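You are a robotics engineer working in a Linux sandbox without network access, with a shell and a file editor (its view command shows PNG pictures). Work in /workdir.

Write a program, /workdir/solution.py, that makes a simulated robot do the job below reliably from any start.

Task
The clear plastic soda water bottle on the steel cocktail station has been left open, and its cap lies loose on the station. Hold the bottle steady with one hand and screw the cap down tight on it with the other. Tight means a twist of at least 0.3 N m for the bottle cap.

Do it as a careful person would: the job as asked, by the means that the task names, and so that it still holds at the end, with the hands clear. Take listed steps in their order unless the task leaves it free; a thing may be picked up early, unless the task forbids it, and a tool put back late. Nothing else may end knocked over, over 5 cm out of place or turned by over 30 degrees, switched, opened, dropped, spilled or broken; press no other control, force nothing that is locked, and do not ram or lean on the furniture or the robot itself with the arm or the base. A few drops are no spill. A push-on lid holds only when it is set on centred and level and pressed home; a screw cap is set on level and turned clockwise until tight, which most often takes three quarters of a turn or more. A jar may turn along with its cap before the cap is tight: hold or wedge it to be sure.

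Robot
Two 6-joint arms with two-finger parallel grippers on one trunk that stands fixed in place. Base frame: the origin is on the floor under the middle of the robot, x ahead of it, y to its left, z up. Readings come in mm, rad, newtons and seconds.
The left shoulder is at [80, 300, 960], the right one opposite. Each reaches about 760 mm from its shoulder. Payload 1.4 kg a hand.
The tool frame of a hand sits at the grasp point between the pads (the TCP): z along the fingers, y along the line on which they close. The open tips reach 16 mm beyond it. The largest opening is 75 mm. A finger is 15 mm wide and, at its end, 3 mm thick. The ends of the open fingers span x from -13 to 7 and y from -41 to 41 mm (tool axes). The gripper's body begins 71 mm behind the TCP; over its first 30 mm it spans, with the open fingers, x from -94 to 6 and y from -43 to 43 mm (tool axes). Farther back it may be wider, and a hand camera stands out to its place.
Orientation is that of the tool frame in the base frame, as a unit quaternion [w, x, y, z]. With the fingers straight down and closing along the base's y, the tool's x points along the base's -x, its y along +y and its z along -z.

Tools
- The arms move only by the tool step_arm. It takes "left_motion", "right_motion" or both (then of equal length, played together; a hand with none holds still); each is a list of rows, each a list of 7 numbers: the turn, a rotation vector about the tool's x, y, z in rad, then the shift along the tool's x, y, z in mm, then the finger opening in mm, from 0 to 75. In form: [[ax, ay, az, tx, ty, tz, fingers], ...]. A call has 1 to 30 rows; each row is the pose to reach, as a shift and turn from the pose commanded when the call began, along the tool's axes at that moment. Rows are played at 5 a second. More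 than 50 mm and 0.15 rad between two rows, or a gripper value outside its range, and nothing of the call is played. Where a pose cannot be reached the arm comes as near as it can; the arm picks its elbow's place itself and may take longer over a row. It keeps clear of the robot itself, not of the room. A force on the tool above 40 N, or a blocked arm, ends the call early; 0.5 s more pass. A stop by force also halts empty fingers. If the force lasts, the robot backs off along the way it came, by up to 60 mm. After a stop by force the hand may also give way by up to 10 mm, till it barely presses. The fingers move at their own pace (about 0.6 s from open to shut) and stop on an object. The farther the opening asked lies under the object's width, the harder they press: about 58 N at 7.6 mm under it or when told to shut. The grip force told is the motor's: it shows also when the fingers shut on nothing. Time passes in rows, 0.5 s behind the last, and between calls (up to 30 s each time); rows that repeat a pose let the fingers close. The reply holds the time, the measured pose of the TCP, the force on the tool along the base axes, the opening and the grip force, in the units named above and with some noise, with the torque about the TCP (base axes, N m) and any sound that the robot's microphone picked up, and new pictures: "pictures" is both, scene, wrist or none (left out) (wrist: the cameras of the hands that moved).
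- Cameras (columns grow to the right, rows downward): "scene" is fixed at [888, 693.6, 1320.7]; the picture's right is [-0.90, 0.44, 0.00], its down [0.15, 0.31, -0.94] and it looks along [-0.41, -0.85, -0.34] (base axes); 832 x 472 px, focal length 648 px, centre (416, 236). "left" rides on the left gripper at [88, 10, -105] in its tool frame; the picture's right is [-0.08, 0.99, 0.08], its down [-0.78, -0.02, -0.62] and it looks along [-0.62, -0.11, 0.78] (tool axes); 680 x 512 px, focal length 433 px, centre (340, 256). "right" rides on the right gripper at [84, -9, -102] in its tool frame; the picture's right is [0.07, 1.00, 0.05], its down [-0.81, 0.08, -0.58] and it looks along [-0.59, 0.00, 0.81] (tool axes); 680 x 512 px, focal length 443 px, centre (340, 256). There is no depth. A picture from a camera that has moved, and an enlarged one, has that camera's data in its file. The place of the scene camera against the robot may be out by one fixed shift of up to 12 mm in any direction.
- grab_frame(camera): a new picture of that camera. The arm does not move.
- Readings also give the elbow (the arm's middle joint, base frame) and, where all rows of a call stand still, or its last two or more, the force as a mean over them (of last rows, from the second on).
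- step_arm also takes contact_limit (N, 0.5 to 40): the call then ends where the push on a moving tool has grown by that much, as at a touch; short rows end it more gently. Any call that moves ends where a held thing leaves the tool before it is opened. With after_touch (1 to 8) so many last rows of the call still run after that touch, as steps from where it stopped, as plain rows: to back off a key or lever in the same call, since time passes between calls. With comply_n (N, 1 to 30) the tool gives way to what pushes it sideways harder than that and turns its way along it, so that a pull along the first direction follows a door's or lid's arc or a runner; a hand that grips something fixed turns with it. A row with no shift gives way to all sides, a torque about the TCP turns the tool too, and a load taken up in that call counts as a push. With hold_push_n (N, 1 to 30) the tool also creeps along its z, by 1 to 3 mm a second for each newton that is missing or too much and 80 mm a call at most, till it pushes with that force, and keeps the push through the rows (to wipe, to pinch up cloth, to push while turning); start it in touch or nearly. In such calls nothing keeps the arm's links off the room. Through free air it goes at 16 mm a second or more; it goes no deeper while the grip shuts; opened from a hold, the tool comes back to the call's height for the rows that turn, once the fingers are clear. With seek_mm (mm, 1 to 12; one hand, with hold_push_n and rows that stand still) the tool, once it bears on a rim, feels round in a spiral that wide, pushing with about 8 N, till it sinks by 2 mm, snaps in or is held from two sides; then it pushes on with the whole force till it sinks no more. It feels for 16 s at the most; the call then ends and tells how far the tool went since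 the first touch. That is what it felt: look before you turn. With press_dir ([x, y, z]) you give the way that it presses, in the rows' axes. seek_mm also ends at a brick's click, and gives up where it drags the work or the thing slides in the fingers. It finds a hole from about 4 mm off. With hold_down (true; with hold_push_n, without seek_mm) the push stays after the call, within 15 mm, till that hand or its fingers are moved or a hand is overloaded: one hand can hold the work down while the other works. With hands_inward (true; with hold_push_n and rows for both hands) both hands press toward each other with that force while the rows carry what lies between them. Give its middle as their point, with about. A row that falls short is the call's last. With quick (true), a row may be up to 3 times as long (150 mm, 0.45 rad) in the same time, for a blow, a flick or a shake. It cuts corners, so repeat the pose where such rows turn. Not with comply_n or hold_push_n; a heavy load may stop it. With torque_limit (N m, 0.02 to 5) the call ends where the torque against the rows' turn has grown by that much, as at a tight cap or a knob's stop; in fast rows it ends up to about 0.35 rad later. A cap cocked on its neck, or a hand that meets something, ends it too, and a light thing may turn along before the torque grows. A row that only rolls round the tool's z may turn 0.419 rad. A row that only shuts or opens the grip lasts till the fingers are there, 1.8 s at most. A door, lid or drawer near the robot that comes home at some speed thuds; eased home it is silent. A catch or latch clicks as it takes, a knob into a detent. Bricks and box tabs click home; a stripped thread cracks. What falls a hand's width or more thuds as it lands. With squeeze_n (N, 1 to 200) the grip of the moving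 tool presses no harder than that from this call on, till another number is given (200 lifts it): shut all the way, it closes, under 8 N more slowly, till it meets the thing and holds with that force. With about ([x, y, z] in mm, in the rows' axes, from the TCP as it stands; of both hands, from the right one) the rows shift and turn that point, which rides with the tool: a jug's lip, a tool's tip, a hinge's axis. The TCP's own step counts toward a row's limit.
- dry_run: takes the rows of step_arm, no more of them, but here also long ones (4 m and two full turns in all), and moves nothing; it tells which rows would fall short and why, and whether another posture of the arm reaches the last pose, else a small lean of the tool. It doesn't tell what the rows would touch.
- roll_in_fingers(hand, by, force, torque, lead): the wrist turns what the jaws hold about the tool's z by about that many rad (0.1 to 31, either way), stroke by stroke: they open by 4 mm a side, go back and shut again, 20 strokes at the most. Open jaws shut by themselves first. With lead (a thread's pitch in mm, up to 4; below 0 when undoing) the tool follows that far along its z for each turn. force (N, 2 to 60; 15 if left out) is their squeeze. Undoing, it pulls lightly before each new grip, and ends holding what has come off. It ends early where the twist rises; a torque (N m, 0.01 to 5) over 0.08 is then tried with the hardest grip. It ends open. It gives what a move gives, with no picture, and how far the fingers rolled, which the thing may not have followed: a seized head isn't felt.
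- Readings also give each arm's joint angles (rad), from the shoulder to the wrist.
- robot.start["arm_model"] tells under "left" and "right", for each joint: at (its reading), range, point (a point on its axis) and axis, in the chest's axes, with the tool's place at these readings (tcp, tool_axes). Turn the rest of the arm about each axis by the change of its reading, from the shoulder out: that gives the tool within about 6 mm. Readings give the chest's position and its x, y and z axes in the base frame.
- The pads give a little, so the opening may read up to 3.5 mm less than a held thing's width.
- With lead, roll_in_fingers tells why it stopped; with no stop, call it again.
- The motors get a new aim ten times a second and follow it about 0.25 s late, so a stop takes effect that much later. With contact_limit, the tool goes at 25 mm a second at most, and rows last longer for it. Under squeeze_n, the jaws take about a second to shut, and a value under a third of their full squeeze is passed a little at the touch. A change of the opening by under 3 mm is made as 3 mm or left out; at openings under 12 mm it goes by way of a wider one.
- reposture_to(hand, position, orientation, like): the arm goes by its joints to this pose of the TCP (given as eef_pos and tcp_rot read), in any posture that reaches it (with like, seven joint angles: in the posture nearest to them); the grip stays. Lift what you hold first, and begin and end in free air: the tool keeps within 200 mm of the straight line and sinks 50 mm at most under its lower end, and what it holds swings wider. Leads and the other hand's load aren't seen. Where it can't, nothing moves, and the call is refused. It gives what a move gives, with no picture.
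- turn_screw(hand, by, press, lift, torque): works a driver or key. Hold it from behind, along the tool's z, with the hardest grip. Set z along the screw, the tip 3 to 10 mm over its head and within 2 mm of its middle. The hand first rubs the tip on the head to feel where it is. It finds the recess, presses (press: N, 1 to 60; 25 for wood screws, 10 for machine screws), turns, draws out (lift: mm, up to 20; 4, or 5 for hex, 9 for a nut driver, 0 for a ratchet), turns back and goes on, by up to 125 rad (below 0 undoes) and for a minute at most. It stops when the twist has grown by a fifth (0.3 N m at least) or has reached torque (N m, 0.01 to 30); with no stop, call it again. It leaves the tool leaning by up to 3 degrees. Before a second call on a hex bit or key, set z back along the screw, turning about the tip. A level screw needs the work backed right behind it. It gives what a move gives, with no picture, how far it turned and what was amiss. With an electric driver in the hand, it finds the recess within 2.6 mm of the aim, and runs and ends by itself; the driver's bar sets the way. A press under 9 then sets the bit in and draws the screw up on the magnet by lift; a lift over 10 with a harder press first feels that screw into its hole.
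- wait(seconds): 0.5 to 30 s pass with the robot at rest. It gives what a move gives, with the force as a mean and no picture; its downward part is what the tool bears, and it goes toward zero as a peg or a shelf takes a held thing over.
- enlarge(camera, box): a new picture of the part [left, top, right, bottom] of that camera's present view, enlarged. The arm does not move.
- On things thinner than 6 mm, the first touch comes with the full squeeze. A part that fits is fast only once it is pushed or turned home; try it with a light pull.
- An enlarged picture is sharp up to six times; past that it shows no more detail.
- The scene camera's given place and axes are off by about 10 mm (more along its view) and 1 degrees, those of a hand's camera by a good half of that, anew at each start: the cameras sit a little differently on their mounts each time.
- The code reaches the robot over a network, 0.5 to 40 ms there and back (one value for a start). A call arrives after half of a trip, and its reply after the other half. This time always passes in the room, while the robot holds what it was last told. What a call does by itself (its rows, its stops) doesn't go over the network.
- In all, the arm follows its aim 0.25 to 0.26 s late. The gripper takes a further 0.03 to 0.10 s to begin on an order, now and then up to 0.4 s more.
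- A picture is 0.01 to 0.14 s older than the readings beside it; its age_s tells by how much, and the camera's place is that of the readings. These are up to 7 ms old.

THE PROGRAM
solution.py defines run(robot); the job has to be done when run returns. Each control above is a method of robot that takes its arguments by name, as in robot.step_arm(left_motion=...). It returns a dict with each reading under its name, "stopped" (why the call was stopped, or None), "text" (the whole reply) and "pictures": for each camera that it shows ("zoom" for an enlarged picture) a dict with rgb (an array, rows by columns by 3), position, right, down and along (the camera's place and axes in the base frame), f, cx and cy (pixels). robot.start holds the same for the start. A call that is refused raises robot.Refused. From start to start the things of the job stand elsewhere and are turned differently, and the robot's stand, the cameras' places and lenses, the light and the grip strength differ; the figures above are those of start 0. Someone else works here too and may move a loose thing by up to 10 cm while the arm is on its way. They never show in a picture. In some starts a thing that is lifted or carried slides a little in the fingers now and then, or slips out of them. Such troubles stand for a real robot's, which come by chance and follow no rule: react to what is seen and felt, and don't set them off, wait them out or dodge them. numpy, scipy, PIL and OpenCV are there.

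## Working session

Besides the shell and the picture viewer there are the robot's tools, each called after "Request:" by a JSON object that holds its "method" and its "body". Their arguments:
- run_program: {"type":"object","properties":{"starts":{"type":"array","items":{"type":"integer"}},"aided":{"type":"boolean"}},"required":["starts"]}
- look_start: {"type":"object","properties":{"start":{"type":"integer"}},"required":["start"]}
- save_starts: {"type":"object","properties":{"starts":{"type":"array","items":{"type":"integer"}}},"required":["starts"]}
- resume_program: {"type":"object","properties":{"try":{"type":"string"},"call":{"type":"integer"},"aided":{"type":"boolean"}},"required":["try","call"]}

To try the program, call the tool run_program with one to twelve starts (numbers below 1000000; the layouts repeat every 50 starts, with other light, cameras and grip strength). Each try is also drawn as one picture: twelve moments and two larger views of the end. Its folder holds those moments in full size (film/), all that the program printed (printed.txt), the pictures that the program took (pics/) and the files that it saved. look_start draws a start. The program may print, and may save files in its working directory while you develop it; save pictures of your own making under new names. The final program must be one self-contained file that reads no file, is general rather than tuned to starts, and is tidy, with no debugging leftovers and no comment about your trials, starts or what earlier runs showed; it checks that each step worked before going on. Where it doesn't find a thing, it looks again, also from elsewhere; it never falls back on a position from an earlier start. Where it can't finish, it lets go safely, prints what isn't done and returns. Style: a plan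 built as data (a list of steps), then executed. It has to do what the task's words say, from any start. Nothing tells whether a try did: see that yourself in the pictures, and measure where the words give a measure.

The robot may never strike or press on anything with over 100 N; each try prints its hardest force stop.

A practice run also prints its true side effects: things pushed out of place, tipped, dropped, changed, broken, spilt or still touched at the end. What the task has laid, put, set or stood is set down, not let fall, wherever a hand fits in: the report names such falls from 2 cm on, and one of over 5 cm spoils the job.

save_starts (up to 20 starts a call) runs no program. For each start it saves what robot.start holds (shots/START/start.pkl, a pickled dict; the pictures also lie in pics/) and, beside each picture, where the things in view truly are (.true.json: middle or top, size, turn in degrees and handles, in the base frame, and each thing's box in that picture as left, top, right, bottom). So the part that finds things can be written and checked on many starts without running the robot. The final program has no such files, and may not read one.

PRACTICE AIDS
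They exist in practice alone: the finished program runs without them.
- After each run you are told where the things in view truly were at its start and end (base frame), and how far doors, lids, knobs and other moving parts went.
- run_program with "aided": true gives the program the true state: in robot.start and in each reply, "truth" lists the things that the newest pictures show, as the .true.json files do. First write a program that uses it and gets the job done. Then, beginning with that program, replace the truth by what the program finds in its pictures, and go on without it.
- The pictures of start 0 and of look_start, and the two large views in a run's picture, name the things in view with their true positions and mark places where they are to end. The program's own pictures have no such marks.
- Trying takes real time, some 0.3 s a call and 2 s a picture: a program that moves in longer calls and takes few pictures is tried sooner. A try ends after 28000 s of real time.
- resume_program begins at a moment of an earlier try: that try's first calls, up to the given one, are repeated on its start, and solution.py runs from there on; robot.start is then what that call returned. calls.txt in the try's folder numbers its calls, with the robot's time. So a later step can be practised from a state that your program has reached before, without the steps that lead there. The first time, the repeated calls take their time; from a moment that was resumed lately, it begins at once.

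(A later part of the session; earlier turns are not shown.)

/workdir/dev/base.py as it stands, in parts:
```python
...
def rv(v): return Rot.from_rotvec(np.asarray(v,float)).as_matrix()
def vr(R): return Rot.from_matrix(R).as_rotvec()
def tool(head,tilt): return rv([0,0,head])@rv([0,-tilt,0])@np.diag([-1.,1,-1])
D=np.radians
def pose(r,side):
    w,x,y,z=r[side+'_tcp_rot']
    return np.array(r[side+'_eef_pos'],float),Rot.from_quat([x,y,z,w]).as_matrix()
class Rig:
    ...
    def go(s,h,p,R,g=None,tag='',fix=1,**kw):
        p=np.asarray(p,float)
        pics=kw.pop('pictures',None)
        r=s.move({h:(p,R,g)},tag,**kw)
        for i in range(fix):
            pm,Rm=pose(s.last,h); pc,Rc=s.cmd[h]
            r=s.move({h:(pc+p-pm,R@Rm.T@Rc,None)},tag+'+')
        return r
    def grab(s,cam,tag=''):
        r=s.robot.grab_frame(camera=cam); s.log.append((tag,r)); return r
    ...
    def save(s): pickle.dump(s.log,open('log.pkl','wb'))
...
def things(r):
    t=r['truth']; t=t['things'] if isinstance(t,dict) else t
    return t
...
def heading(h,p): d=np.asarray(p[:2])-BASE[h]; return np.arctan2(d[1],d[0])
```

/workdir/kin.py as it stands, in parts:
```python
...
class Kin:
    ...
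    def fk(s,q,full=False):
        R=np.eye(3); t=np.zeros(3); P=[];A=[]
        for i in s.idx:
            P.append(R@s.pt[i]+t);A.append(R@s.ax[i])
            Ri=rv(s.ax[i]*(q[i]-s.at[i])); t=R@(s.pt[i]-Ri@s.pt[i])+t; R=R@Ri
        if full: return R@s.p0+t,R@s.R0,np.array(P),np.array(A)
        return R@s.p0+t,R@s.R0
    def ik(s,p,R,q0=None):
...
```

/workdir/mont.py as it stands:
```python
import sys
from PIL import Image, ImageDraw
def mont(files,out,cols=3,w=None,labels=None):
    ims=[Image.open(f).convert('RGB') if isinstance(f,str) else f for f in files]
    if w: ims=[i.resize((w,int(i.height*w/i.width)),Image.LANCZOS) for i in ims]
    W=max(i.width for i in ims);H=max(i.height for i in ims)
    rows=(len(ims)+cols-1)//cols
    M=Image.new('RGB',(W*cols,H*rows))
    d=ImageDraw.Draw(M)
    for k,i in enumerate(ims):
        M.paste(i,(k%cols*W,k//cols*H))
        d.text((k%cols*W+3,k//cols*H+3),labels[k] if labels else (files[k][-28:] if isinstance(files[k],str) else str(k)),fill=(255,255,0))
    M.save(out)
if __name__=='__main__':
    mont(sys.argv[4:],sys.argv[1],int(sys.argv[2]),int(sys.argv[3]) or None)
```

View /tmp/m1.png

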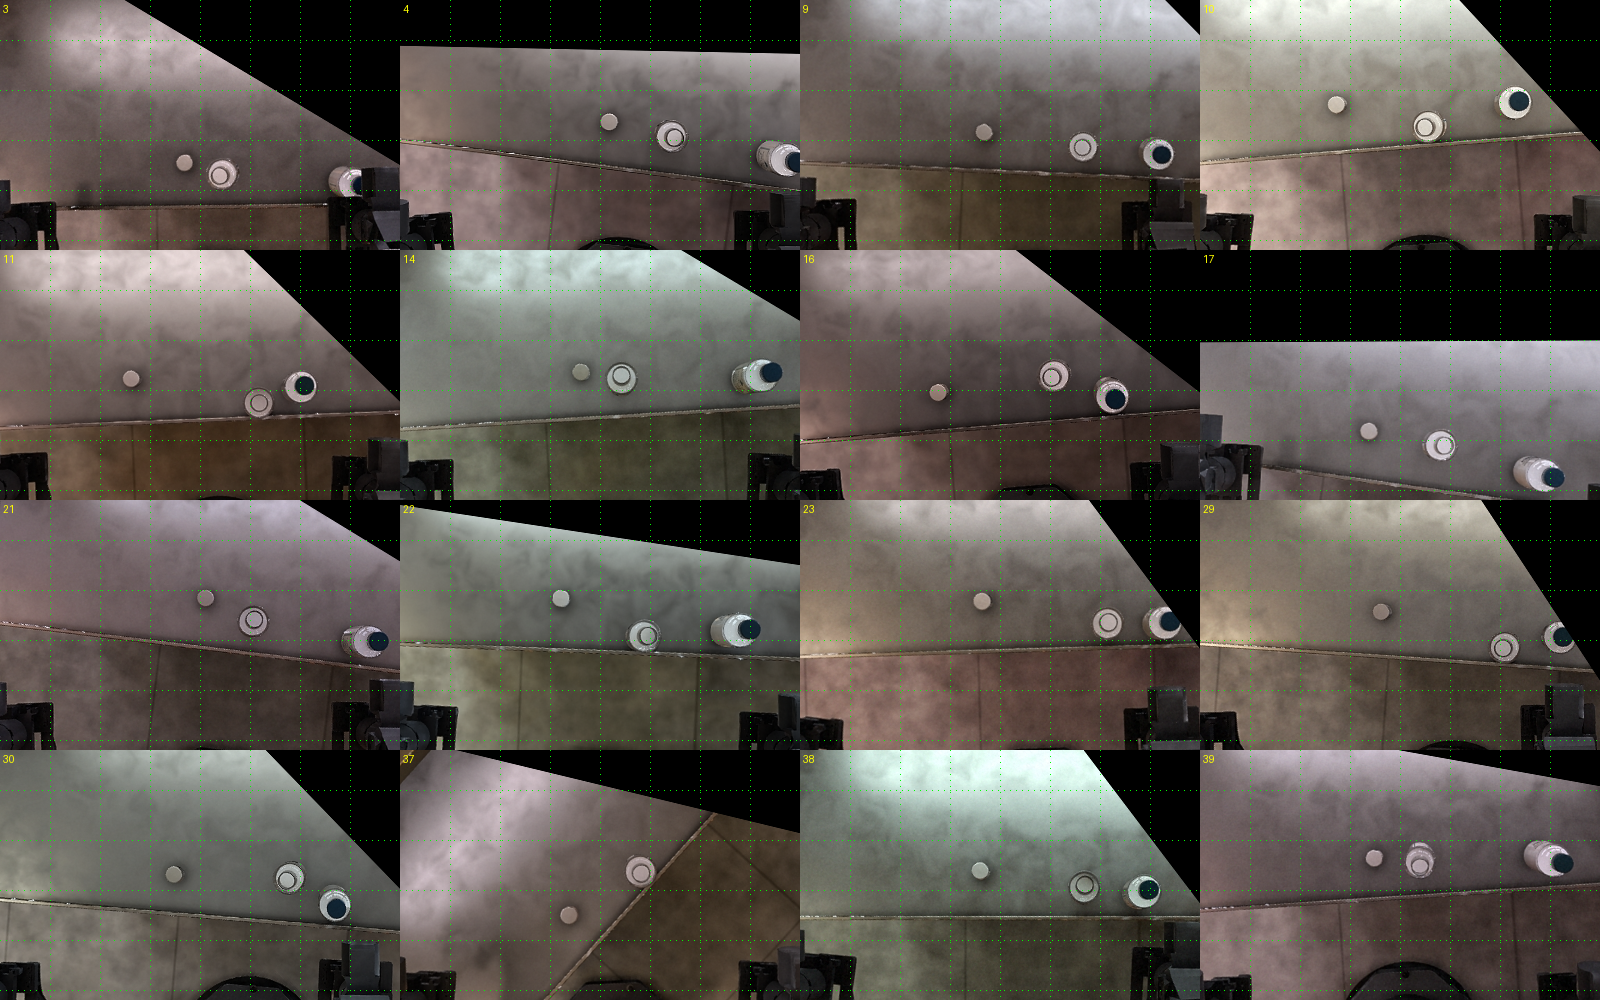

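```bash
cd /workdir; cat >> dev/base.py <<'E'
def find(r,name,near=None):
    t=[x for x in things(r) if x['name']==name]
    if not t: return None
    return t[0] if near is None else min(t,key=lambda x:np.linalg.norm(np.array(x['centre'])-near))
def brief(x): return x and (x['centre'],x['yaw'],x['tilt'],x['foot_top_z'],{k:v for k,v in x.items() if k not in('name','centre','yaw','tilt','foot_top_z','size','box')})
E
cat > dev/e2.py <<'E'
def run(robot):
    g=Rig(robot)
    try:
        b=find(robot.start,'soda water bottle'); z=b['foot_top_z'][0]
        c=np.array([x for x in things(robot.start) if x['name']=='bottle cap' and x['centre'][2]<z+50][0]['centre'])
        h=heading('left',c); R=tool(h,D(42))
        g.go('left',[420,200,950],R,75,'up',fix=0)
        g.go('left',c+[0,0,6]-50*R[:,2],R,75,'pre')
        g.grab('left','pre')
        g.go('left',c+[0,0,6],R,75,'at',mm=10)
        g.grab('left','at')
        g.go('left',*g.cmd['left'],0,'shut',fix=0,rest=5,squeeze_n=25)
        g.grab('left','shut'); print(brief(find(g.last,'bottle cap',c)))
        g.go('left',c+[-10,0,60],R,None,'lift',fix=0,mm=15)
        g.grab('left','lift'); print(brief(find(g.last,'bottle cap',c)))
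        rng=np.random.default_rng(0)
        for i in range(30):
            t=rng.uniform(10,90); d=rng.uniform(380,430+3*t); a=D(rng.uniform(-18,15))
            p=np.array([60+d*np.cos(a),300+d*np.sin(a),rng.uniform(930,1040)])
            R=tool(a+D(rng.uniform(-30,30)),D(t))@rv([0,0,rng.uniform(-.6,.6)])
            r=g.go('left',p,R,None,'cal',fix=0,mm=40,rad=.14)
            pm,Rm=pose(r,'left'); x=find(r,'bottle cap',pm)
            print('     CAP',Rm.T@(x['centre']-pm),brief(x))
        g.grab('left','end')
        R=tool(0,D(90))
        g.go('left',[c[0]+130,280,z+150],R,None,'probe',fix=0)
        r=g.go('left',[c[0]+130,280,z+70],R,None,'probe',fix=0,mm=4,contact_limit=6); print(r['text'][:300])
        pm,Rm=pose(r,'left'); print(z,brief(find(r,'bottle cap',pm)))
        g.grab('scene','probe')
    finally: g.save()
E
cat dev/base.py dev/e2.py > solution.py
```

```text
(no output)
```

Request:
{"method": "run_program", "body": {"starts": [0,5,28], "aided": true}}

```text
start 0: the program ran to its end; ended at 82 s after 45 calls; force stops 0; side effects: soda station/cap is still touched; picture: runs/004_start0/film.png
truly, at the start (base frame, mm): soda water bottle middle [682.0, -74.0, 901.0], turned -1.0 degrees; still water bottle middle [653.0, -226.0, 875.0], turned -111.0 degrees; bottle cap middle [653.0, -226.0, 960.0], turned -111.0 degrees; lime juice bottle middle [672.0, -451.0, 871.0], turned -83.0 degrees; bottle cap middle [672.0, -451.0, 950.0], turned -83.0 degrees; bottle cap middle [659.0, 103.0, 794.0], turned 140.0 degrees; sugar syrup bottle middle [671.0, -572.0, 904.0], turned -46.0 degrees; bottle cap middle [671.0, -572.0, 1017.0], turned -46.0 degrees; whisky bottle middle [746.0, -566.0, 913.0], turned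 89.0 degrees
truly, at the end (base frame, mm): soda water bottle middle [682.0, -74.0, 901.0], turned -1.0 degrees; bottle cap middle [787.0, 276.0, 930.0], turned 149.0 degrees; still water bottle middle [653.0, -226.0, 875.0], turned -111.0 degrees; bottle cap middle [653.0, -226.0, 960.0], turned -111.0 degrees; lime juice bottle middle [672.0, -451.0, 871.0], turned -83.0 degrees; bottle cap middle [672.0, -451.0, 950.0], turned -83.0 degrees; sugar syrup bottle middle [671.0, -572.0, 904.0], turned -46.0 degrees; spill mat middle [1074.0, 177.0, 1158.0], turned 94.0 degrees; bottle cap middle [671.0, -572.0, 1017.0], turned -46.0 degrees; muddler middle [1048.0, 278.0, 1245.0], turned 94.0 degrees; medium shaker tin middle [1048.0, 219.0, 1245.0], turned -22.0 degrees; whisky bottle middle [746.0, -566.0, 913.0], turned 89.0 degrees
   CAP [-4.  -0.5 -1. ] ([584.0, 218.0, 981.0], 158.0, 34, [957.0, 1005.0], {})
cal        l t=65.6 p=[556.9 300.8 991. ] dp=[ 2.3 -1.2 -4.3] dR=[ 0.5  0.7 -0.2] F=[ 3.1 -0.1 -0.5] T=[0.0, 0.08, -0.05] o=34.2 g=22.6 stop=None
     CAP [-6.9 -1.8  0.1] ([557.0, 302.0, 998.0], -165.0, 49, [974.0, 1022.0], {})
cal        l t=68.5 p=[ 578.7  148.5 1023.4] dp=[-0.4  3.   2.9] dR=[-0.2 -0.5  0.5] F=[-7.   2.7 -2.4] T=[0.02, -0.07, 0.07] o=34.2 g=22.8 stop=None
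     CAP [-0.5 -0.4  3.6] ([581.0, 147.0, 1021.0], 121.0, 16, [1004.0, 1039.0], {})
cal        l t=70.1 p=[ 457.8  189.3 1003.6] dp=[ 2.5 -1.8  1.8] dR=[-0.3 -0.5 -0. ] F=[-5.6  1.1 -2.9] T=[-0.07, -0.02, -0.02] o=34.2 g=22.3 stop=None
     CAP [ 0.5 -2.6  7.5] ([457.0, 187.0, 996.0], 114.0, 31, [975.0, 1018.0], {})
cal        l t=73.0 p=[472.3 375.4 937.8] dp=[ 0.5 -1.2  1.3] dR=[ 0.3 -0.2 -0.4] F=[ 1.8 -1.3  0.3] T=[0.03, -0.05, 0.03] o=34.2 g=22.3 stop=None
     CAP [-7.1 -2.   0.1] ([473.0, 374.0, 945.0], 156.0, 44, [921.0, 969.0], {})
cal        l t=75.1 p=[625.6 377.5 968.2] dp=[-2.1  1.8  4.2] dR=[-0.5 -0.4  0.3] F=[-6.7 -1.2 -0.2] T=[-0.06, -0.05, 0.02] o=34.2 g=22.8 stop=None
     CAP [1.3 2.3 1.6] ([627.0, 380.0, 967.0], 135.0, 20, [950.0, 985.0], {})
cal        l t=77.2 p=[ 586.1  241.1 1034.1] dp=[ 0.8  2.2 -5.3] dR=[ 0.3  0.9 -0.1] F=[4.2 0.2 0.5] T=[0.0, 0.05, -0.04] o=34.2 g=22.3 stop=None
     CAP [-4.1 -3.5  0.6] ([587.0, 239.0, 1039.0], 154.0, 42, [1016.0, 1061.0], {})
cal        l t=79.3 p=[ 672.5  343.8 1034.9] dp=[-2.5  0.4 -0.5] dR=[-0.4  0.   0.1] F=[-5.7  1.6 -1.8] T=[-0.03, 0.0, -0.02] o=34.2 g=22.9 stop=None
     CAP [-2.8  5.8  1.4] ([672.0, 349.0, 1039.0], 172.0, 40, [1013.0, 1064.0], {})
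probe      l t=81.2 p=[784.9 278.7 933.5] dp=[-4.1 -1.3  0.5] dR=[0.2 0.6 0.2] F=[-7.1  0.7  0.7] T=[0.02, 0.12, 0.02] o=34.2 g=22.9 stop=None
probe      l t=82.5 p=[786.4 277.5 924.9] dp=[-2.6 -2.5 71.9] dR=[0.2 0.6 0.2] F=[ 3.6 -0.1 -0.2] T=[0.0, -0.01, -0.03] o=34.2 g=22.6 stop=stopped in row 4 (left hand): the force on the tool changed by as much as was asked; the commanded pose now lies on the row's line, as far along as the tool got
clock: 82.5
left_eef_pos: [786.4, 277.5, 924.9]
left_tcp_rot: [0.703, 0.0, 0.711, 0.003]
left_contact_force: [3.6, -0.1, -0.2]
left_ft_torque: [0.0, -0.01, -0.03]
left_opening: 34.2
left_grip_force: 22.6
left_joint angles: [0.042, 1.117, 0.0, 1.117, -0.653, 1.616, -0.003]
left_elbow: [317.0, 288.9, 
783.0 ([787.0, 276.0, 930.0], 149.0, 47, [905.0, 956.0], {})

start 5: the program ran to its end; ended at 82 s after 45 calls; force stops 0; side effects: soda station/cap on the floor; picture: runs/004_start5/film.png
truly, at the start (base frame, mm): soda water bottle middle [575.0, -107.0, 898.0], turned 96.0 degrees; still water bottle middle [572.0, -265.0, 873.0], turned -109.0 degrees; bottle cap middle [572.0, -265.0, 957.0], turned -109.0 degrees; lime juice bottle middle [577.0, -493.0, 868.0], turned -92.0 degrees; bottle cap middle [577.0, -493.0, 947.0], turned -92.0 degrees; bottle cap middle [579.0, 57.0, 792.0], turned 140.0 degrees; sugar syrup bottle middle [566.0, -589.0, 901.0], turned -88.0 degrees; bottle cap middle [566.0, -589.0, 1014.0], turned -88.0 degrees; whisky bottle middle [641.0, -594.0, 911.0], turned 90.0 degrees; rinse tin middle [714.0, -521.0, 868.0], turned 40.0 degrees; bar spoon middle [737.0, -496.0, 956.0], turned 130.0 degrees; speed pourer middle [641.0, -594.0, 1068.0], turned 90.0 degrees
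truly, at the end (base frame, mm): soda water bottle middle [575.0, -107.0, 898.0], turned 96.0 degrees; still water bottle middle [572.0, -265.0, 873.0], turned -109.0 degrees; bottle cap middle [572.0, -265.0, 957.0], turned -109.0 degrees; lime juice bottle middle [577.0, -493.0, 868.0], turned -92.0 degrees; bottle cap middle [577.0, -493.0, 947.0], turned -92.0 degrees; spill mat middle [983.0, 140.0, 1155.0], turned 93.0 degrees; sugar syrup bottle middle [566.0, -589.0, 901.0], turned -88.0 degrees; medium shaker tin middle [960.0, 182.0, 1242.0], turned -23.0 degrees; large shaker tin middle [971.0, 73.0, 1250.0], turned -156.0 degrees; bottle cap middle [566.0, -589.0, 1014.0], turned -88.0 degrees; muddler middle [960.0, 243.0, 1243.0], turned 93.0 degrees; large shaker tin middle [976.0, -17.0, 1248.0], turned 106.0 degrees; whisky bottle middle [641.0, -594.0, 911.0], turned 90.0 degrees; rinse tin middle [714.0, -521.0, 868.0], turned 40.0 degrees; bar spoon middle [737.0, -496.0, 956.0], turned 130.0 degrees; strainer tin middle [986.0, -149.0, 1224.0], turned 93.0 degrees
0.04] o=0.0 g=28.4 stop=None
     CAP [-278.  -251.4  -83.9] ([572.0, -265.0, 957.0], -109.0, 0, [946.0, 968.0], {})
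cal        l t=65.4 p=[686.2 136.  943.2] dp=[ 131.6 -166.   -52.1] dR=[ 45.  -18.9 -17.1] F=[ 3.8 -2.1 -2.9] T=[0.04, 0.03, 0.04] o=0.0 g=28.9 stop=None
     CAP [-165.5 -376.7  -68.8] ([572.0, -265.0, 957.0], -109.0, 0, [946.0, 968.0], {})
cal        l t=68.3 p=[676.6   9.1 858.4] dp=[  97.5 -136.4 -162.1] dR=[ 43.9 -20.1 -16.6] F=[-5.   3.9  0.6] T=[-0.09, -0.11, -0.04] o=0.0 g=28.6 stop=None
     CAP [-267.9   -7.9 -154.7] ([572.0, -265.0, 957.0], -109.0, 0, [946.0, 968.0], {})
cal        l t=69.9 p=[584.4  90.4 853.6] dp=[ 129.1 -100.7 -148.2] dR=[ 42.2 -22.6 -18.2] F=[ 5.9 -4.4 -2. ] T=[-0.01, 0.06, -0.05] o=0.0 g=28.5 stop=None
     CAP [-285.7   -9.4 -235.5] ([572.0, -265.0, 957.0], -109.0, 0, [946.0, 968.0], {})
cal        l t=72.8 p=[652.8 252.  946.8] dp=[ 181.  -124.6   10.3] dR=[ 43.1 -22.2 -17.6] F=[-3.2  0.   2. ] T=[0.02, 0.07, 0.06] o=0.0 g=28.6 stop=None
     CAP [-328.5 -397.3   90.1] ([572.0, -265.0, 957.0], -109.0, 0, [946.0, 968.0], {})
cal        l t=74.8 p=[ 776.2  171.9 1008.5] dp=[ 148.5 -203.8   44.5] dR=[ 41.9 -24.5 -17.5] F=[-11.    2.8  -0.2] T=[-0.08, -0.12, -0.08] o=0.0 g=28.7 stop=None
     CAP [-387.6 -225.5 -184.8] ([572.0, -265.0, 957.0], -109.0, 0, [946.0, 968.0], {})
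cal        l t=77.0 p=[687.7  53.3 935.2] dp=[ 102.4 -185.6 -104.2] dR=[ 42.9 -22.3 -17.5] F=[ 3.9 -1.8 -1.5] T=[0.05, 0.02, 0.04] o=0.0 g=28.2 stop=None
     CAP [-174.4 -286.3   52.8] ([572.0, -265.0, 957.0], -109.0, 0, [946.0, 968.0], {})
cal        l t=78.9 p=[ 770.5   86.8 1028.8] dp=[  95.5 -256.6   -6.6] dR=[ 38.9 -22.1 -22.1] F=[-3.4  2.4  1.4] T=[-0.03, -0.15, -0.07] o=0.0 g=29.1 stop=None
     CAP [-266.4 -216.9 -224.2] ([572.0, -265.0, 957.0], -109.0, 0, [946.0, 968.0], {})
probe      l t=80.1 p=[797.1  84.4 992.2] dp=[  88.1 -195.6   61.2] dR=[ 44.1 -22.2  -3.3] F=[0.  1.7 1.6] T=[-0.1, -0.06, 0.03] o=0.0 g=28.7 stop=None
probe      l t=81.8 p=[802.   95.5 948.9] dp=[  93.  -184.5   97.9] dR=[ 45.2 -19.6  -4.9] F=[-1.6 -0.3 -1.9] T=[0.06, 0.14, 0.06] o=0.0 g=29.1 stop=None
clock: 81.8
left_eef_pos: [802.0, 95.5, 948.9]
left_tcp_rot: [0.759, 0.299, 0.525, 0.241]
left_contact_force: [-1.6, -0.3, -1.9]
left_ft_torque: [0.06, 0.14, 0.06]
left_opening: 0.0
left_grip_force: 29.1
left_joint angles: [0.339, 1.672, 0.0, 0.223, -0.599, 1.695, -0.86]
left_elbow: [327.1, 206.0, 9
781.0 ([572.0, -265.0, 957.0], -109.0, 0, [946.0, 968.0], {})

start 28: the program ran to its end; ended at 83 s after 45 calls; force stops 0; side effects: soda station/cap is still touched; picture: runs/004_start28/film.png
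truly, at the start (base frame, mm): soda water bottle middle [625.0, -96.0, 903.0], turned -14.0 degrees; lime juice bottle middle [602.0, -427.0, 872.0], turned -114.0 degrees; bottle cap middle [602.0, -427.0, 952.0], turned -114.0 degrees; still water bottle middle [619.0, -184.0, 877.0], turned -39.0 degrees; bottle cap middle [619.0, -184.0, 962.0], turned -39.0 degrees; bottle cap middle [616.0, 146.0, 796.0], turned 34.0 degrees; sugar syrup bottle middle [615.0, -519.0, 906.0], turned -61.0 degrees; bottle cap middle [615.0, -519.0, 1019.0], turned -61.0 degrees; whisky bottle middle [689.0, -521.0, 915.0], turned 152.0 degrees; speed pourer middle [689.0, -521.0, 1072.0], turned 152.0 degrees; rinse tin middle [790.0, -399.0, 873.0], turned 70.0 degrees; bar spoon middle [797.0, -366.0, 961.0], turned 161.0 degrees; white rum bottle middle [744.0, -575.0, 942.0], turned 135.0 degrees
truly, at the end (base frame, mm): soda water bottle middle [625.0, -96.0, 903.0], turned -14.0 degrees; bottle cap middle [746.0, 277.0, 903.0], turned 59.0 degrees; lime juice bottle middle [602.0, -427.0, 872.0], turned -114.0 degrees; bottle cap middle [602.0, -427.0, 952.0], turned -114.0 degrees; still water bottle middle [619.0, -184.0, 877.0], turned -39.0 degrees; bottle cap middle [619.0, -184.0, 962.0], turned -39.0 degrees; sugar syrup bottle middle [615.0, -519.0, 906.0], turned -61.0 degrees; bottle cap middle [615.0, -519.0, 1019.0], turned -61.0 degrees; whisky bottle middle [689.0, -521.0, 915.0], turned 152.0 degrees; spill mat middle [1029.0, 209.0, 1159.0], turned 93.0 degrees; speed pourer middle [689.0, -521.0, 1072.0], turned 152.0 degrees; rinse tin middle [790.0, -399.0, 873.0], turned 70.0 degrees; bar spoon middle [797.0, -366.0, 961.0], turned 161.0 degrees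; medium shaker tin middle [1005.0, 253.0, 1246.0], turned -23.0 degrees; muddler middle [1005.0, 316.0, 1252.0], turned 93.0 degrees; white rum bottle middle [744.0, -575.0, 942.0], turned 135.0 degrees

     CAP [ 4.4 -0.9  0.1] ([585.0, 220.0, 971.0], 59.0, 33, [947.0, 994.0], {})
cal        l t=65.1 p=[556.6 301.  990.1] dp=[ 2.  -1.  -5.2] dR=[ 0.4  1.1 -0.5] F=[ 3.5 -1.4 -1.1] T=[0.05, 0.11, -0.02] o=36.6 g=22.9 stop=None
     CAP [ 2.4 -2.9  1.3] ([559.0, 298.0, 989.0], 83.0, 48, [966.0, 1012.0], {})
cal        l t=68.1 p=[ 577.1  147.6 1026.5] dp=[-2.   2.1  6. ] dR=[-0.3 -0.8  0.5] F=[-6.5  2.5 -3.5] T=[-0.05, -0.07, 0.05] o=36.6 g=22.4 stop=None
     CAP [ 8.8 -1.8  2. ] ([573.0, 151.0, 1019.0], 11.0, 16, [1001.0, 1036.0], {})
cal        l t=69.6 p=[ 455.2  188.3 1005.6] dp=[-0.1 -2.8  3.8] dR=[-0.4 -0.8 -0.1] F=[-7.3  2.5 -3. ] T=[-0.05, -0.09, 0.01] o=36.6 g=22.9 stop=None
     CAP [ 9.8 -3.2  5.6] ([447.0, 192.0, 998.0], 12.0, 32, [974.0, 1021.0], {})
cal        l t=72.6 p=[472.9 375.4 940. ] dp=[ 1.1 -1.2  3.5] dR=[ 0.5 -0.3 -0.4] F=[-0.2 -0.3  3.4] T=[0.03, 0.09, -0.01] o=36.6 g=22.5 stop=None
     CAP [ 2.1 -2.3  1.1] ([474.0, 373.0, 938.0], 62.0, 43, [912.0, 964.0], {})
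cal        l t=74.7 p=[623.5 377.6 966.9] dp=[-4.2  1.9  2.9] dR=[-0.4 -0.7  0.3] F=[-5.8 -0.7 -2.3] T=[-0.03, -0.04, 0.0] o=36.6 g=22.5 stop=None
     CAP [10.4  1.8  1.9] ([620.0, 384.0, 959.0], 25.0, 19, [941.0, 978.0], {})
cal        l t=76.8 p=[ 586.6  239.5 1035.9] dp=[ 1.3  0.6 -3.5] dR=[ 0.   0.6 -0.2] F=[ 3.7  1.1 -2.2] T=[-0.02, -0.06, -0.05] o=36.6 g=23.1 stop=None
     CAP [ 4.5 -3.4  0.4] ([585.0, 235.0, 1033.0], 44.0, 41, [1011.0, 1055.0], {})
cal        l t=79.0 p=[ 672.6  345.1 1036.2] dp=[-2.4  1.7  0.8] dR=[-0.4 -0.  -0.2] F=[-5.2  1.4  0.2] T=[-0.05, 0.01, -0.02] o=36.6 g=22.8 stop=None
     CAP [6.1 3.8 3.2] ([672.0, 351.0, 1031.0], 77.0, 39, [1006.0, 1055.0], {})
probe      l t=80.8 p=[744.9 279.2 933.6] dp=[-1.1 -0.8 -1.4] dR=[0.1 1.  0.1] F=[-4.6 -0.4  1.1] T=[0.02, 0.11, 0.04] o=36.6 g=22.9 stop=None
probe      l t=83.2 p=[745.8 278.5 906.8] dp=[-0.2 -1.5 51.8] dR=[0.2 0.3 0.2] F=[ 1.9  0.3 -1.5] T=[0.01, -0.02, 0.01] o=36.6 g=22.5 stop=stopped in row 10 (left hand): the force on the tool changed by as much as was asked; the commanded pose now lies on the row's line, as far along as the tool got
clock: 83.2
left_eef_pos: [745.8, 278.5, 906.8]
left_tcp_rot: [0.705, 0.0, 0.709, 0.002]
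left_contact_force: [1.9, 0.3, -1.5]
left_ft_torque: [0.01, -0.02, 0.01]
left_opening: 36.6
left_grip_force: 22.5
left_joint angles: [0.042, 1.004, 0.0, 1.44, -0.866, 1.614, -0.002]
left_elbow: [302.1, 290.1, 11
785.0 ([746.0, 277.0, 903.0], 59.0, 46, [876.0, 930.0], {})
```

```bash
cd /workdir; head -20 runs/004_start5/printed.txt | cut -c1-330; grep -h "stop=s" runs/004_start5/printed.txt | sed 's/.*stop=//' | cut -c1-250; echo; for s in 0 28; do head -9 runs/004_start$s/printed.txt | tail -5| cut -c1-200; done; python3 - <<'E'
from mont import *
import glob
fs=[f for s in (0,5,28) for f in sorted(glob.glob(f'runs/004_start{s}/pics/00[1-4]_left.png'))]
mont([Image.open(f).rotate(180) for f in fs],'/tmp/m1.png',4,400)
E
```

```text
up         l t=2.4 p=[420.6 202.6 948.4] dp=[ 0.6  2.6 -1.6] dR=[0.  0.9 0.4] F=[ 1.   0.9 -0.1] T=[-0.01, 0.01, 0.02] o=75.0 g=0.0 stop=None
pre        l t=4.7 p=[549.1  73.6 839.4] dp=[0.4 2.4 4.2] dR=[-0.4 -0.3 -0.2] F=[-4.4  3.6  0.4] T=[0.01, -0.02, -0.07] o=75.0 g=0.1 stop=None
pre+       l t=5.6 p=[547.4  70.8 833.2] dp=[-0.9  2.   2.3] dR=[-0.3 -0.2 -0.4] F=[-4.5  2.2  0.5] T=[0.03, 0.02, -0.04] o=75.0 g=0.0 stop=None
at         l t=7.4 p=[579.   56.9 804.6] dp=[ 0.  -0.1  6.6] dR=[-0.2 -0.5 -0.2] F=[-4.6  2.8  3.4] T=[-0.04, 0.13, -0.06] o=75.0 g=0.1 stop=None
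at+        l t=8.3 p=[581.   56.2 804.6] dp=[ 2.  -0.9 13.2] dR=[-0.5 -0.8 -0.2] F=[-6.6  2.5  2.7] T=[0.09, -0.02, -0.04] o=75.0 g=0.1 stop=None
shut       l t=12.3 p=[582.1  55.7 804.8] dp=[ 3.1 -1.4 13.4] dR=[-0.5 -1.   0.1] F=[-2.6  0.9  2.4] T=[0.02, 0.08, -0.04] o=35.1 g=21.2 stop=None
([584.0, 63.0, 792.0], 136.0, 0, [781.0, 803.0], {})
lift       l t=14.1 p=[568.9  58.8 842.1] dp=[-0.1  1.8 -9.9] dR=[ 0.2  0.8 -0. ] F=[ 1.  -0.8 -1.9] T=[0.0, -0.04, -0.03] o=35.1 g=21.7 stop=None
([570.0, 67.0, 828.0], 136.0, 1, [816.0, 840.0], {})
cal        l t=15.9 p=[485.  173.4 928. ] dp=[ 0.7  0.3 -3.8] dR=[-0.   1.   0.1] F=[ 3.7 -0.3  0.1] T=[-0.01, 0.07, 0.01] o=35.1 g=21.6 stop=None
     CAP [10.9  1.3 12.4] ([491.0, 180.0, 914.0], 142.0, 29, [894.0, 934.0], {})
cal        l t=19.2 p=[ 603.3  298.8 1035.8] dp=[-1.3 -0.6  2.9] dR=[ 0.5 -0.6 -0.2] F=[-5.  -0.6 -2.2] T=[0.03, -0.09, 0.01] o=34.2 g=20.9 stop=None
     CAP [10.5  5.1  9.5] ([606.0, 298.0, 1021.0], -158.0, 29, [999.0, 1044.0], {})
cal        l t=20.9 p=[448.  342.7 946.5] dp=[ 0.6  1.4 -2.8] dR=[-0.4  0.6  0. ] F=[ 2.3 -1.   2.8] T=[-0.05, 0.08, 0.04] o=34.2 g=22.1 stop=None
     CAP [15.  -1.1 13.4] ([457.0, 347.0, 929.0], 173.0, 41, [903.0, 954.0], {})
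cal        l t=23.3 p=[485.  171.8 945.3] dp=[0.3 2.2 1.6] dR=[-0.2 -0.6  0.5] F=[-5.   2.5 -2.2] T=[0.02, -0.03, 0.1] o=34.2 g=22.2 stop=None
     CAP [11.7  4.9  8.8] ([482.0, 179.0, 932.0], 141.0, 6, [918.0, 945.0], {})
cal        l t=25.4 p=[ 510.9  417.3 1030.8] dp=[-0.7 -2.9 -7.1] dR=[-0.3  1.2 -0.5] F=[2.9 0.5 0.8] T=[-0.03, 0.11, 0.01] o=34.2 g=22.1 stop=None
     CAP [14.2 -2.5 10.5] ([512.0, 418.0, 1013.0], 171.0, 22, [993.0, 1033.0], {})
cal        l t=27.4 p=[ 523.6  191.5 1014.1] dp=[1.4 2.8 4.7] dR=[ 0.1 -0.5  0.6] F=[0.3 0.9 2. ] T=[0.04, 0.04, 0.04] o=34.2 g=22.0 stop=None
stopped in row 4 (left hand): the held thing left the tool; the commanded pose is now the measured one

at+        l t=8.2 p=[657.8 103.6 798.1] dp=[-1.   0.4  4.5] dR=[ 0.  -0.1 -0. ] F=[-6.3  2.   1.1] T=[0.04, 0.02, -0.03] o=75.0 g=0.0 stop=None
shut       l t=12.2 p=[657.6 103.5 797.6] dp=[-1.2  0.3  4. ] dR=[ 0.  -0.1 -0. ] F=[-3.9  2.2  0.4] T=[0.01, 0.02, -0.02] o=34.2 g=22.8 stop=None
([659.0, 101.0, 795.0], 139.0, 0, [784.0, 806.0], {})
lift       l t=13.9 p=[649.6 105.3 842.7] dp=[  0.6   2.3 -11.3] dR=[ 0.2  0.8 -0.2] F=[ 3.  -0.3 -2.4] T=[0.03, -0.04, -0.06] o=34.2 g=22.4 stop=None
([651.0, 104.0, 839.0], 140.0, 1, [827.0, 850.0], {})
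at+        l t=8.0 p=[617.  145.8 802.2] dp=[-1.9  0.8  3.7] dR=[-0.2  0.3 -0.2] F=[-5.3  1.3  1.8] T=[-0.02, 0.06, -0.02] o=75.0 g=0.1 stop=None
shut       l t=11.3 p=[620.3 144.6 804.3] dp=[ 1.4 -0.4  5.8] dR=[-0.3 -0.6 -0. ] F=[-2.1  0.9  0.8] T=[-0.01, 0.04, -0.05] o=36.6 g=22.7 stop=None
([615.0, 145.0, 796.0], 34.0, 0, [785.0, 807.0], {})
lift       l t=13.0 p=[604.4 148.  844. ] dp=[ -1.6   2.  -12. ] dR=[ 0.2  1.  -0.1] F=[-4.6  1.4 -2.5] T=[-0.06, -0.11, -0.02] o=36.6 g=22.4 stop=None
([599.0, 148.0, 835.0], 34.0, 2, [823.0, 847.0], {})Traceback (most recent call last):
  File "<stdin>", line 4, in <module>
  File "/workdir/mont.py", line 6, in mont
    W=max(i.width for i in ims);H=max(i.height for i in ims)
ValueError: max() iterable argument is empty
```

View /tmp/m1.png

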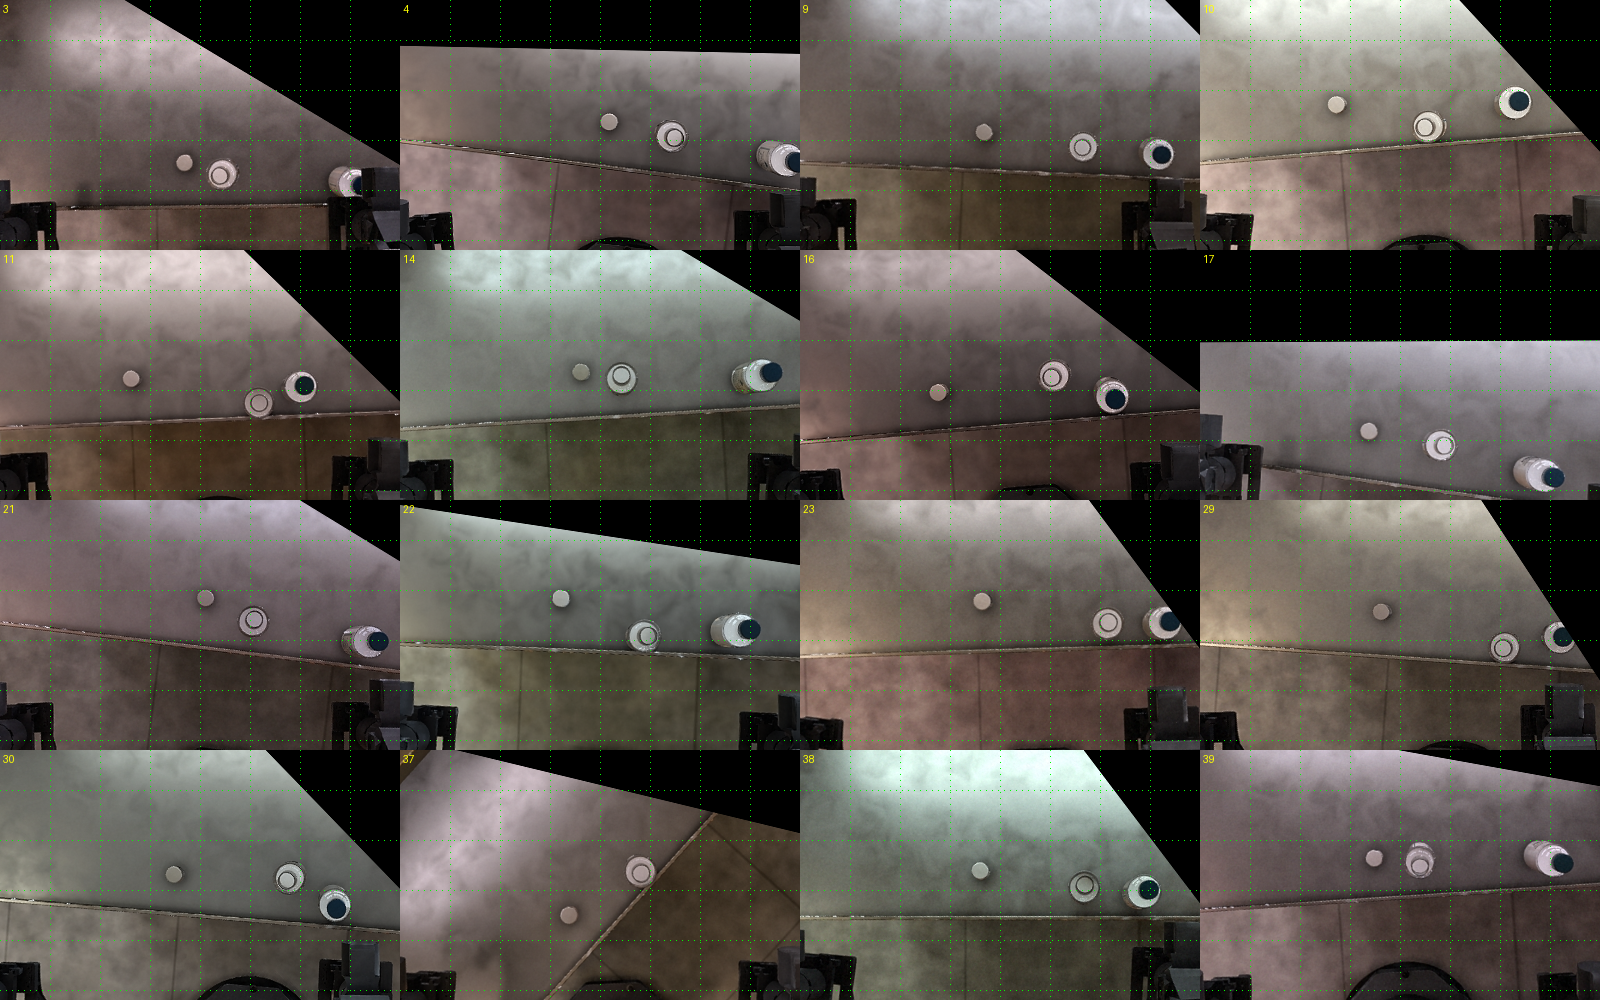

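```bash
cd /workdir; ls runs/004_start0/pics | grep png | tr '\n' ' '; cat > an3.py <<'E'
import sys; sys.path.insert(0,'dev')
from base import *
from kin import Kin
from scipy.optimize import least_squares
np.set_printoptions(precision=2)
for s in (0,28):
    L=pickle.load(open(f'runs/004_start{s}/log.pkl','rb')); K=Kin(L[0][1],'left')
    data=[];prev=None
    for tag,r in L:
        if 'left_eef_pos' not in r: continue
        q=np.array(r['left_joint angles']); pm,Rm=pose(r,'left')
        if tag=='cal':
            x=find(r,'bottle cap',pm)
            p0,R0=pose(prev,'left'); w=vr(R0.T@Rm)
            Q=[np.array(prev['left_joint angles'])]
            for u in np.linspace(0.1,1,10): Q.append(K.ik(p0+u*(pm-p0),R0@rv(u*w),Q[-1])[0])
            data.append((q,np.array(Q),np.array(x['centre']),x['tilt'],x['yaw'],pm,Rm,np.r_[r['left_contact_force'],r['left_ft_torque']]))
        prev=r
    print('fk vs read',np.array([K.fk(d[0])[0]-d[5] for d in data]).std(0))
    def model(x,use):
        res=[];st=np.zeros(7)
        for q,Q,c,tilt,yaw,pm,Rm,F in data:
            for dq in np.diff(Q,axis=0): st=np.clip(st+dq/0.01,-1,1)
            p,R,P,A=K.fk(q,True)
            com=[(P[1]+P[2])/2,(P[2]+P[3])/2,P[4],(P[5]+p)/2];m=[1.3,1,.8,.7];own=[1,2,3,5]
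            tau=np.array([sum(mm*9.81e-3*np.cross(cc-P[j],[0,0,-1])@A[j] for cc,mm,o in zip(com,m,own) if o>=j) for j in range(6)])
            e=x[:6]*use[0]+x[6:12]*st[K.idx]*use[1]+x[12:18]*tau*use[2]+x[24:30]*(q-K.at)[K.idx]*use[3]
            qq=q.copy();qq[K.idx]+=D(e)
            p2,R2=K.fk(qq); p2=p2-p+pm
            Rc=R2@rv(x[21:24])
            res+=list(p2+R2@x[18:21]-c)+[np.degrees(np.arccos(Rc[2,2]))-tilt]
        return np.r_[res,x[:18]*.1,x[24:]*.1]
    for use in([0,0,0,0],[1,0,0,0],[1,1,0,0],[1,0,1,0],[1,1,1,0],[1,1,1,1]):
        x0=np.zeros(30); x0[21:24]=vr(tool(0,D(42)).T)
        o=least_squares(model,x0,args=(use,),max_nfev=12)
        print(s,use,'rms',o.fun[:-24].reshape(-1,4).std(0),'off',o.x[:6],'bl',o.x[6:12],'cmp',o.x[12:18],'c',o.x[18:21],o.x[24:] if use[3] else '')
E
python3 an3.py
```

```text
000_left.png 000_right.png 000_scene.png 005_left.png 008_left.png 011_left.png 013_left.png 054_left.png 058_scene.png fk vs read [0.18 0.24 0.38]
0 [0, 0, 0, 0] rms [0.84 2.16 3.33 0.6 ] off [0. 0. 0. 0. 0. 0.] bl [0. 0. 0. 0. 0. 0.] cmp [0. 0. 0. 0. 0. 0.] c [-1.77  0.13  2.2 ] 
0 [1, 0, 0, 0] rms [0.94 1.94 2.11 0.37] off [ 0.16 -1.36  1.86 -1.87  0.67  0.05] bl [ 0. -0.  0.  0.  0.  0.] cmp [-0.  0.  0.  0.  0.  0.] c [ 0.79 -1.12  6.15] 
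0 [1, 1, 0, 0] rms [0.75 1.9  1.66 0.39] off [ 0.12 -1.39  1.95 -1.97  0.56  0.05] bl [-0.03  0.01 -0.18  0.02 -0.11 -0.12] cmp [-0. -0.  0. -0. -0. -0.] c [ 0.6  -1.06  5.81] 
0 [1, 0, 1, 0] rms [0.98 1.78 0.68 0.37] off [ 0.23 -3.02  2.51 -1.72  0.6   0.02] bl [ 0. -0.  0. -0. -0.  0.] cmp [ 0.    0.14 -0.05 -0.13  5.28 -6.35] c [ 1.49 -0.2   7.79] 
0 [1, 1, 1, 0] rms [0.89 1.78 0.71 0.37] off [ 0.22 -2.93  2.64 -1.81  0.62  0.06] bl [-0.02 -0.02 -0.07 -0.03  0.01 -0.11] cmp [ 0.    0.13 -0.07 -0.06  5.26 -5.79] c [ 1.41 -0.27  7.72] 
0 [1, 1, 1, 1] rms [0.4  1.2  0.5  0.31] off [ 0.03 -3.11  3.64 -2.56  0.04  0.  ] bl [-0.17 -0.    0.02  0.01 -0.16 -0.35] cmp [-0.    0.11 -0.19 -0.15  1.92 -3.39] c [ 2.46 -0.03  7.89] [ 1.2  -0.55 -0.87 -0.65  0.78  0.09]
fk vs read [0.18 0.34 0.38]
28 [0, 0, 0, 0] rms [1.1  1.58 2.76 0.45] off [0. 0. 0. 0. 0. 0.] bl [0. 0. 0. 0. 0. 0.] cmp [0. 0. 0. 0. 0. 0.] c [ 6.57 -0.77  2.29] 
28 [1, 0, 0, 0] rms [0.77 1.44 1.85 0.43] off [ 0.01 -1.11  1.39 -1.38  0.84  0.35] bl [ 0. -0.  0.  0.  0. -0.] cmp [ 0.  0.  0. -0. -0.  0.] c [ 8.96 -3.16  5.47] 
28 [1, 1, 0, 0] rms [0.75 1.37 1.42 0.44] off [-0.03 -1.07  1.41 -1.35  0.72  0.11] bl [-0.04  0.   -0.16  0.02 -0.02  0.19] cmp [-0.  0.  0.  0. -0.  0.] c [ 8.35 -3.37  5.01] 
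28 [1, 0, 1, 0] rms [0.81 1.3  0.66 0.49] off [ 0.07 -2.53  1.94 -1.24  0.77  0.03] bl [ 0. -0. -0.  0.  0. -0.] cmp [-0.    0.12 -0.04 -0.1   4.27 -5.55] c [ 9.41 -2.64  6.83] 
28 [1, 1, 1, 0] rms [0.76 1.22 0.66 0.5 ] off [ 0.05 -2.32  1.95 -1.13  0.74  0.28] bl [-0.03 -0.02 -0.07 -0.04  0.09  0.21] cmp [ 0.    0.1  -0.05 -0.12  4.52 -4.39] c [ 8.95 -2.58  6.49] 
28 [1, 1, 1, 1] rms [0.54 0.69 0.55 0.43] off [-0.08 -1.74  2.35 -1.83  0.39  0.14] bl [-0.15 -0.01 -0.02 -0.02 -0.03  0.07] cmp [ 0.    0.03 -0.1   0.1   1.44 -4.18] c [10.01 -2.57  6.28] [ 0.97  0.19 -0.4  -0.08  0.61 -0.44]
```

```bash
cd /workdir; cat > an4.py <<'E'
import sys,re; sys.path.insert(0,'dev')
from base import *
from kin import Kin
np.set_printoptions(precision=0)
for s in (0,28):
    L=pickle.load(open(f'runs/004_start{s}/log.pkl','rb')); K=Kin(L[0][1],'left')
    lines=[l for l in open(f'runs/004_start{s}/printed.txt') if ' dp=' in l]
    R_=[r for t,r in L[1:] if 'left_eef_pos' in r]; prev=np.array(L[0][1]['left_joint angles'])
    for l,r in list(zip(lines,R_))[:22]:
        dp=np.array(re.search(r'dp=\[(.*?)\]',l)[1].split(),float); dR=np.array(re.search(r'dR=\[(.*?)\]',l)[1].split(),float)
        q=np.array(r['left_joint angles']); p,R=K.fk(q)
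        qc,e=K.ik(p-dp,rv(D(dR)).T@R,q)
        print(l[:5],'dq',np.round((q-prev)[K.idx]*1000).astype(int),'cmd-meas',np.round((qc-q)[K.idx]*1000).astype(int)); prev=q
    print()
E
python3 an4.py
```

```text
up    dq [ 248 -527  508 -712  -39  -33] cmd-meas [ 6 -6  6 -6  6 -4]
pre   dq [  67  951 -904  -64   42   36] cmd-meas [ -1  20 -19  10   3   0]
pre+  dq [  0  28 -35  22   4   2] cmd-meas [-1 14 -6  0  5  1]
at    dq [   0  196 -246   40    0    0] cmd-meas [ 0 15 -7 -1 -1  0]
at+   dq [ 0 15  0 -3  0  0] cmd-meas [  0  14 -11  -2   0   0]
shut  dq [0 0 0 0 0 0] cmd-meas [  0  15 -14   1  -1   0]
lift  dq [  1 -92  -9 110   0   0] cmd-meas [  5 -25  10   1   7   6]
cal   dq [ 159 -866 1253 -660  441 -215] cmd-meas [ -5 -20  33 -25  -1 -17]
cal   dq [-438  154 -632  471 -125 1002] cmd-meas [  1  12 -14  10  -1  10]
cal   dq [   77  -360  1103 -1071   270  -694] cmd-meas [ 14 -16  -2  14  19  -5]
cal   dq [ 225  333 -977 1385 -454  -77] cmd-meas [  0  13 -13   3  -8  -5]
cal   dq [-511 -221  154 -349  105  -47] cmd-meas [-2 -8 -1 -3  5 -3]
cal   dq [ 387  -30  209 -322 -227  261] cmd-meas [ 0  8  3 -1 -3  1]
cal   dq [-445  466 -630  446   40   23] cmd-meas [ -2   8 -13  17   1   7]
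cal   dq [ 236 -468  455 -104 -347 -595] cmd-meas [ 1 -9 12 -2 -8 -8]
cal   dq [-178  571 -771  900  398 1208] cmd-meas [-6  2  0  1 -1  7]
cal   dq [ 103 -478  525 -361 -333 -650] cmd-meas [  3 -17  13  -7  -4  -5]
cal   dq [ 296  -73  213 -262   66 -595] cmd-meas [ 8 -9  5 -6  9 -2]
cal   dq [ -64  584 -720  403  244   33] cmd-meas [ -6  10   9 -18   3   5]
cal   dq [ -63  -45  123 -391   56 -103] cmd-meas [ -1 -18  13 -12   7  -3]
cal   dq [ -166  -314   992 -1417   -42   109] cmd-meas [ -4  13   7 -16  -6   3]
cal   dq [  -82   150 -1030  1679  -396  -273] cmd-meas [  0  11 -13   4   0  -3]

up    dq [ 259 -533  496 -695  -12    5] cmd-meas [  8  -4  16 -18   9   3]
pre   dq [   5  754 -534 -225    3    0] cmd-meas [  1  13 -10  -2   5   0]
pre+  dq [ -2  16 -10   0   0   0] cmd-meas [  4  11 -10  -5   8   2]
at    dq [   2  168 -165   -7    0    0] cmd-meas [  1  15 -10 -10   3   1]
at+   dq [  0  19 -22   2   0   0] cmd-meas [  3  12  -5 -12   8   1]
shut  dq [  2   2   0 -16   4   0] cmd-meas [ 1 11 -3  3  2 -1]
lift  dq [   1 -110   12  129    0    0] cmd-meas [  4 -21  -5   7   5   3]
cal   dq [ 199 -627  801 -450  434 -225] cmd-meas [  0  -5  15 -21   6  -6]
cal   dq [-426  168 -651  477 -117 1017] cmd-meas [ -5  13 -12   9  -4   7]
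cal   dq [   79  -351  1108 -1083   276  -699] cmd-meas [  7 -26  -2  24   9  -2]
cal   dq [ 216  317 -968 1386 -464  -79] cmd-meas [  2  21 -23  10  -6  -4]
cal   dq [-508 -200  134 -333  106  -45] cmd-meas [ -3 -23  10 -14  10  -1]
cal   dq [ 379  -37  225 -346 -228  256] cmd-meas [7 0 0 8 2 7]
cal   dq [-440  464 -639  458   35   32] cmd-meas [ -1   2 -10  18   9   2]
cal   dq [ 234 -473  470 -112 -346 -606] cmd-meas [ 5 -7 -2 13 -3 -2]
cal   dq [-178  571 -792  916  400 1216] cmd-meas [-3  2 10 -5  5  6]
cal   dq [ 107 -480  537 -370 -328 -651] cmd-meas [  2 -16  14  -9  -5  -7]
cal   dq [ 300  -68  199 -249   64 -595] cmd-meas [  4 -12  15 -13  10  -3]
cal   dq [ -70  581 -684  361  248   33] cmd-meas [ -4  11 -19  17   3   6]
cal   dq [ -61  -50  105 -365   52 -103] cmd-meas [  0 -12   4  -6  12   0]
cal   dq [ -169  -297   975 -1422   -45   107] cmd-meas [-1  0 16 -7  0  5]
cal   dq [  -75   140 -1026  1684  -389  -269] cmd-meas [-4  8 -4  6 -3 -3]
```

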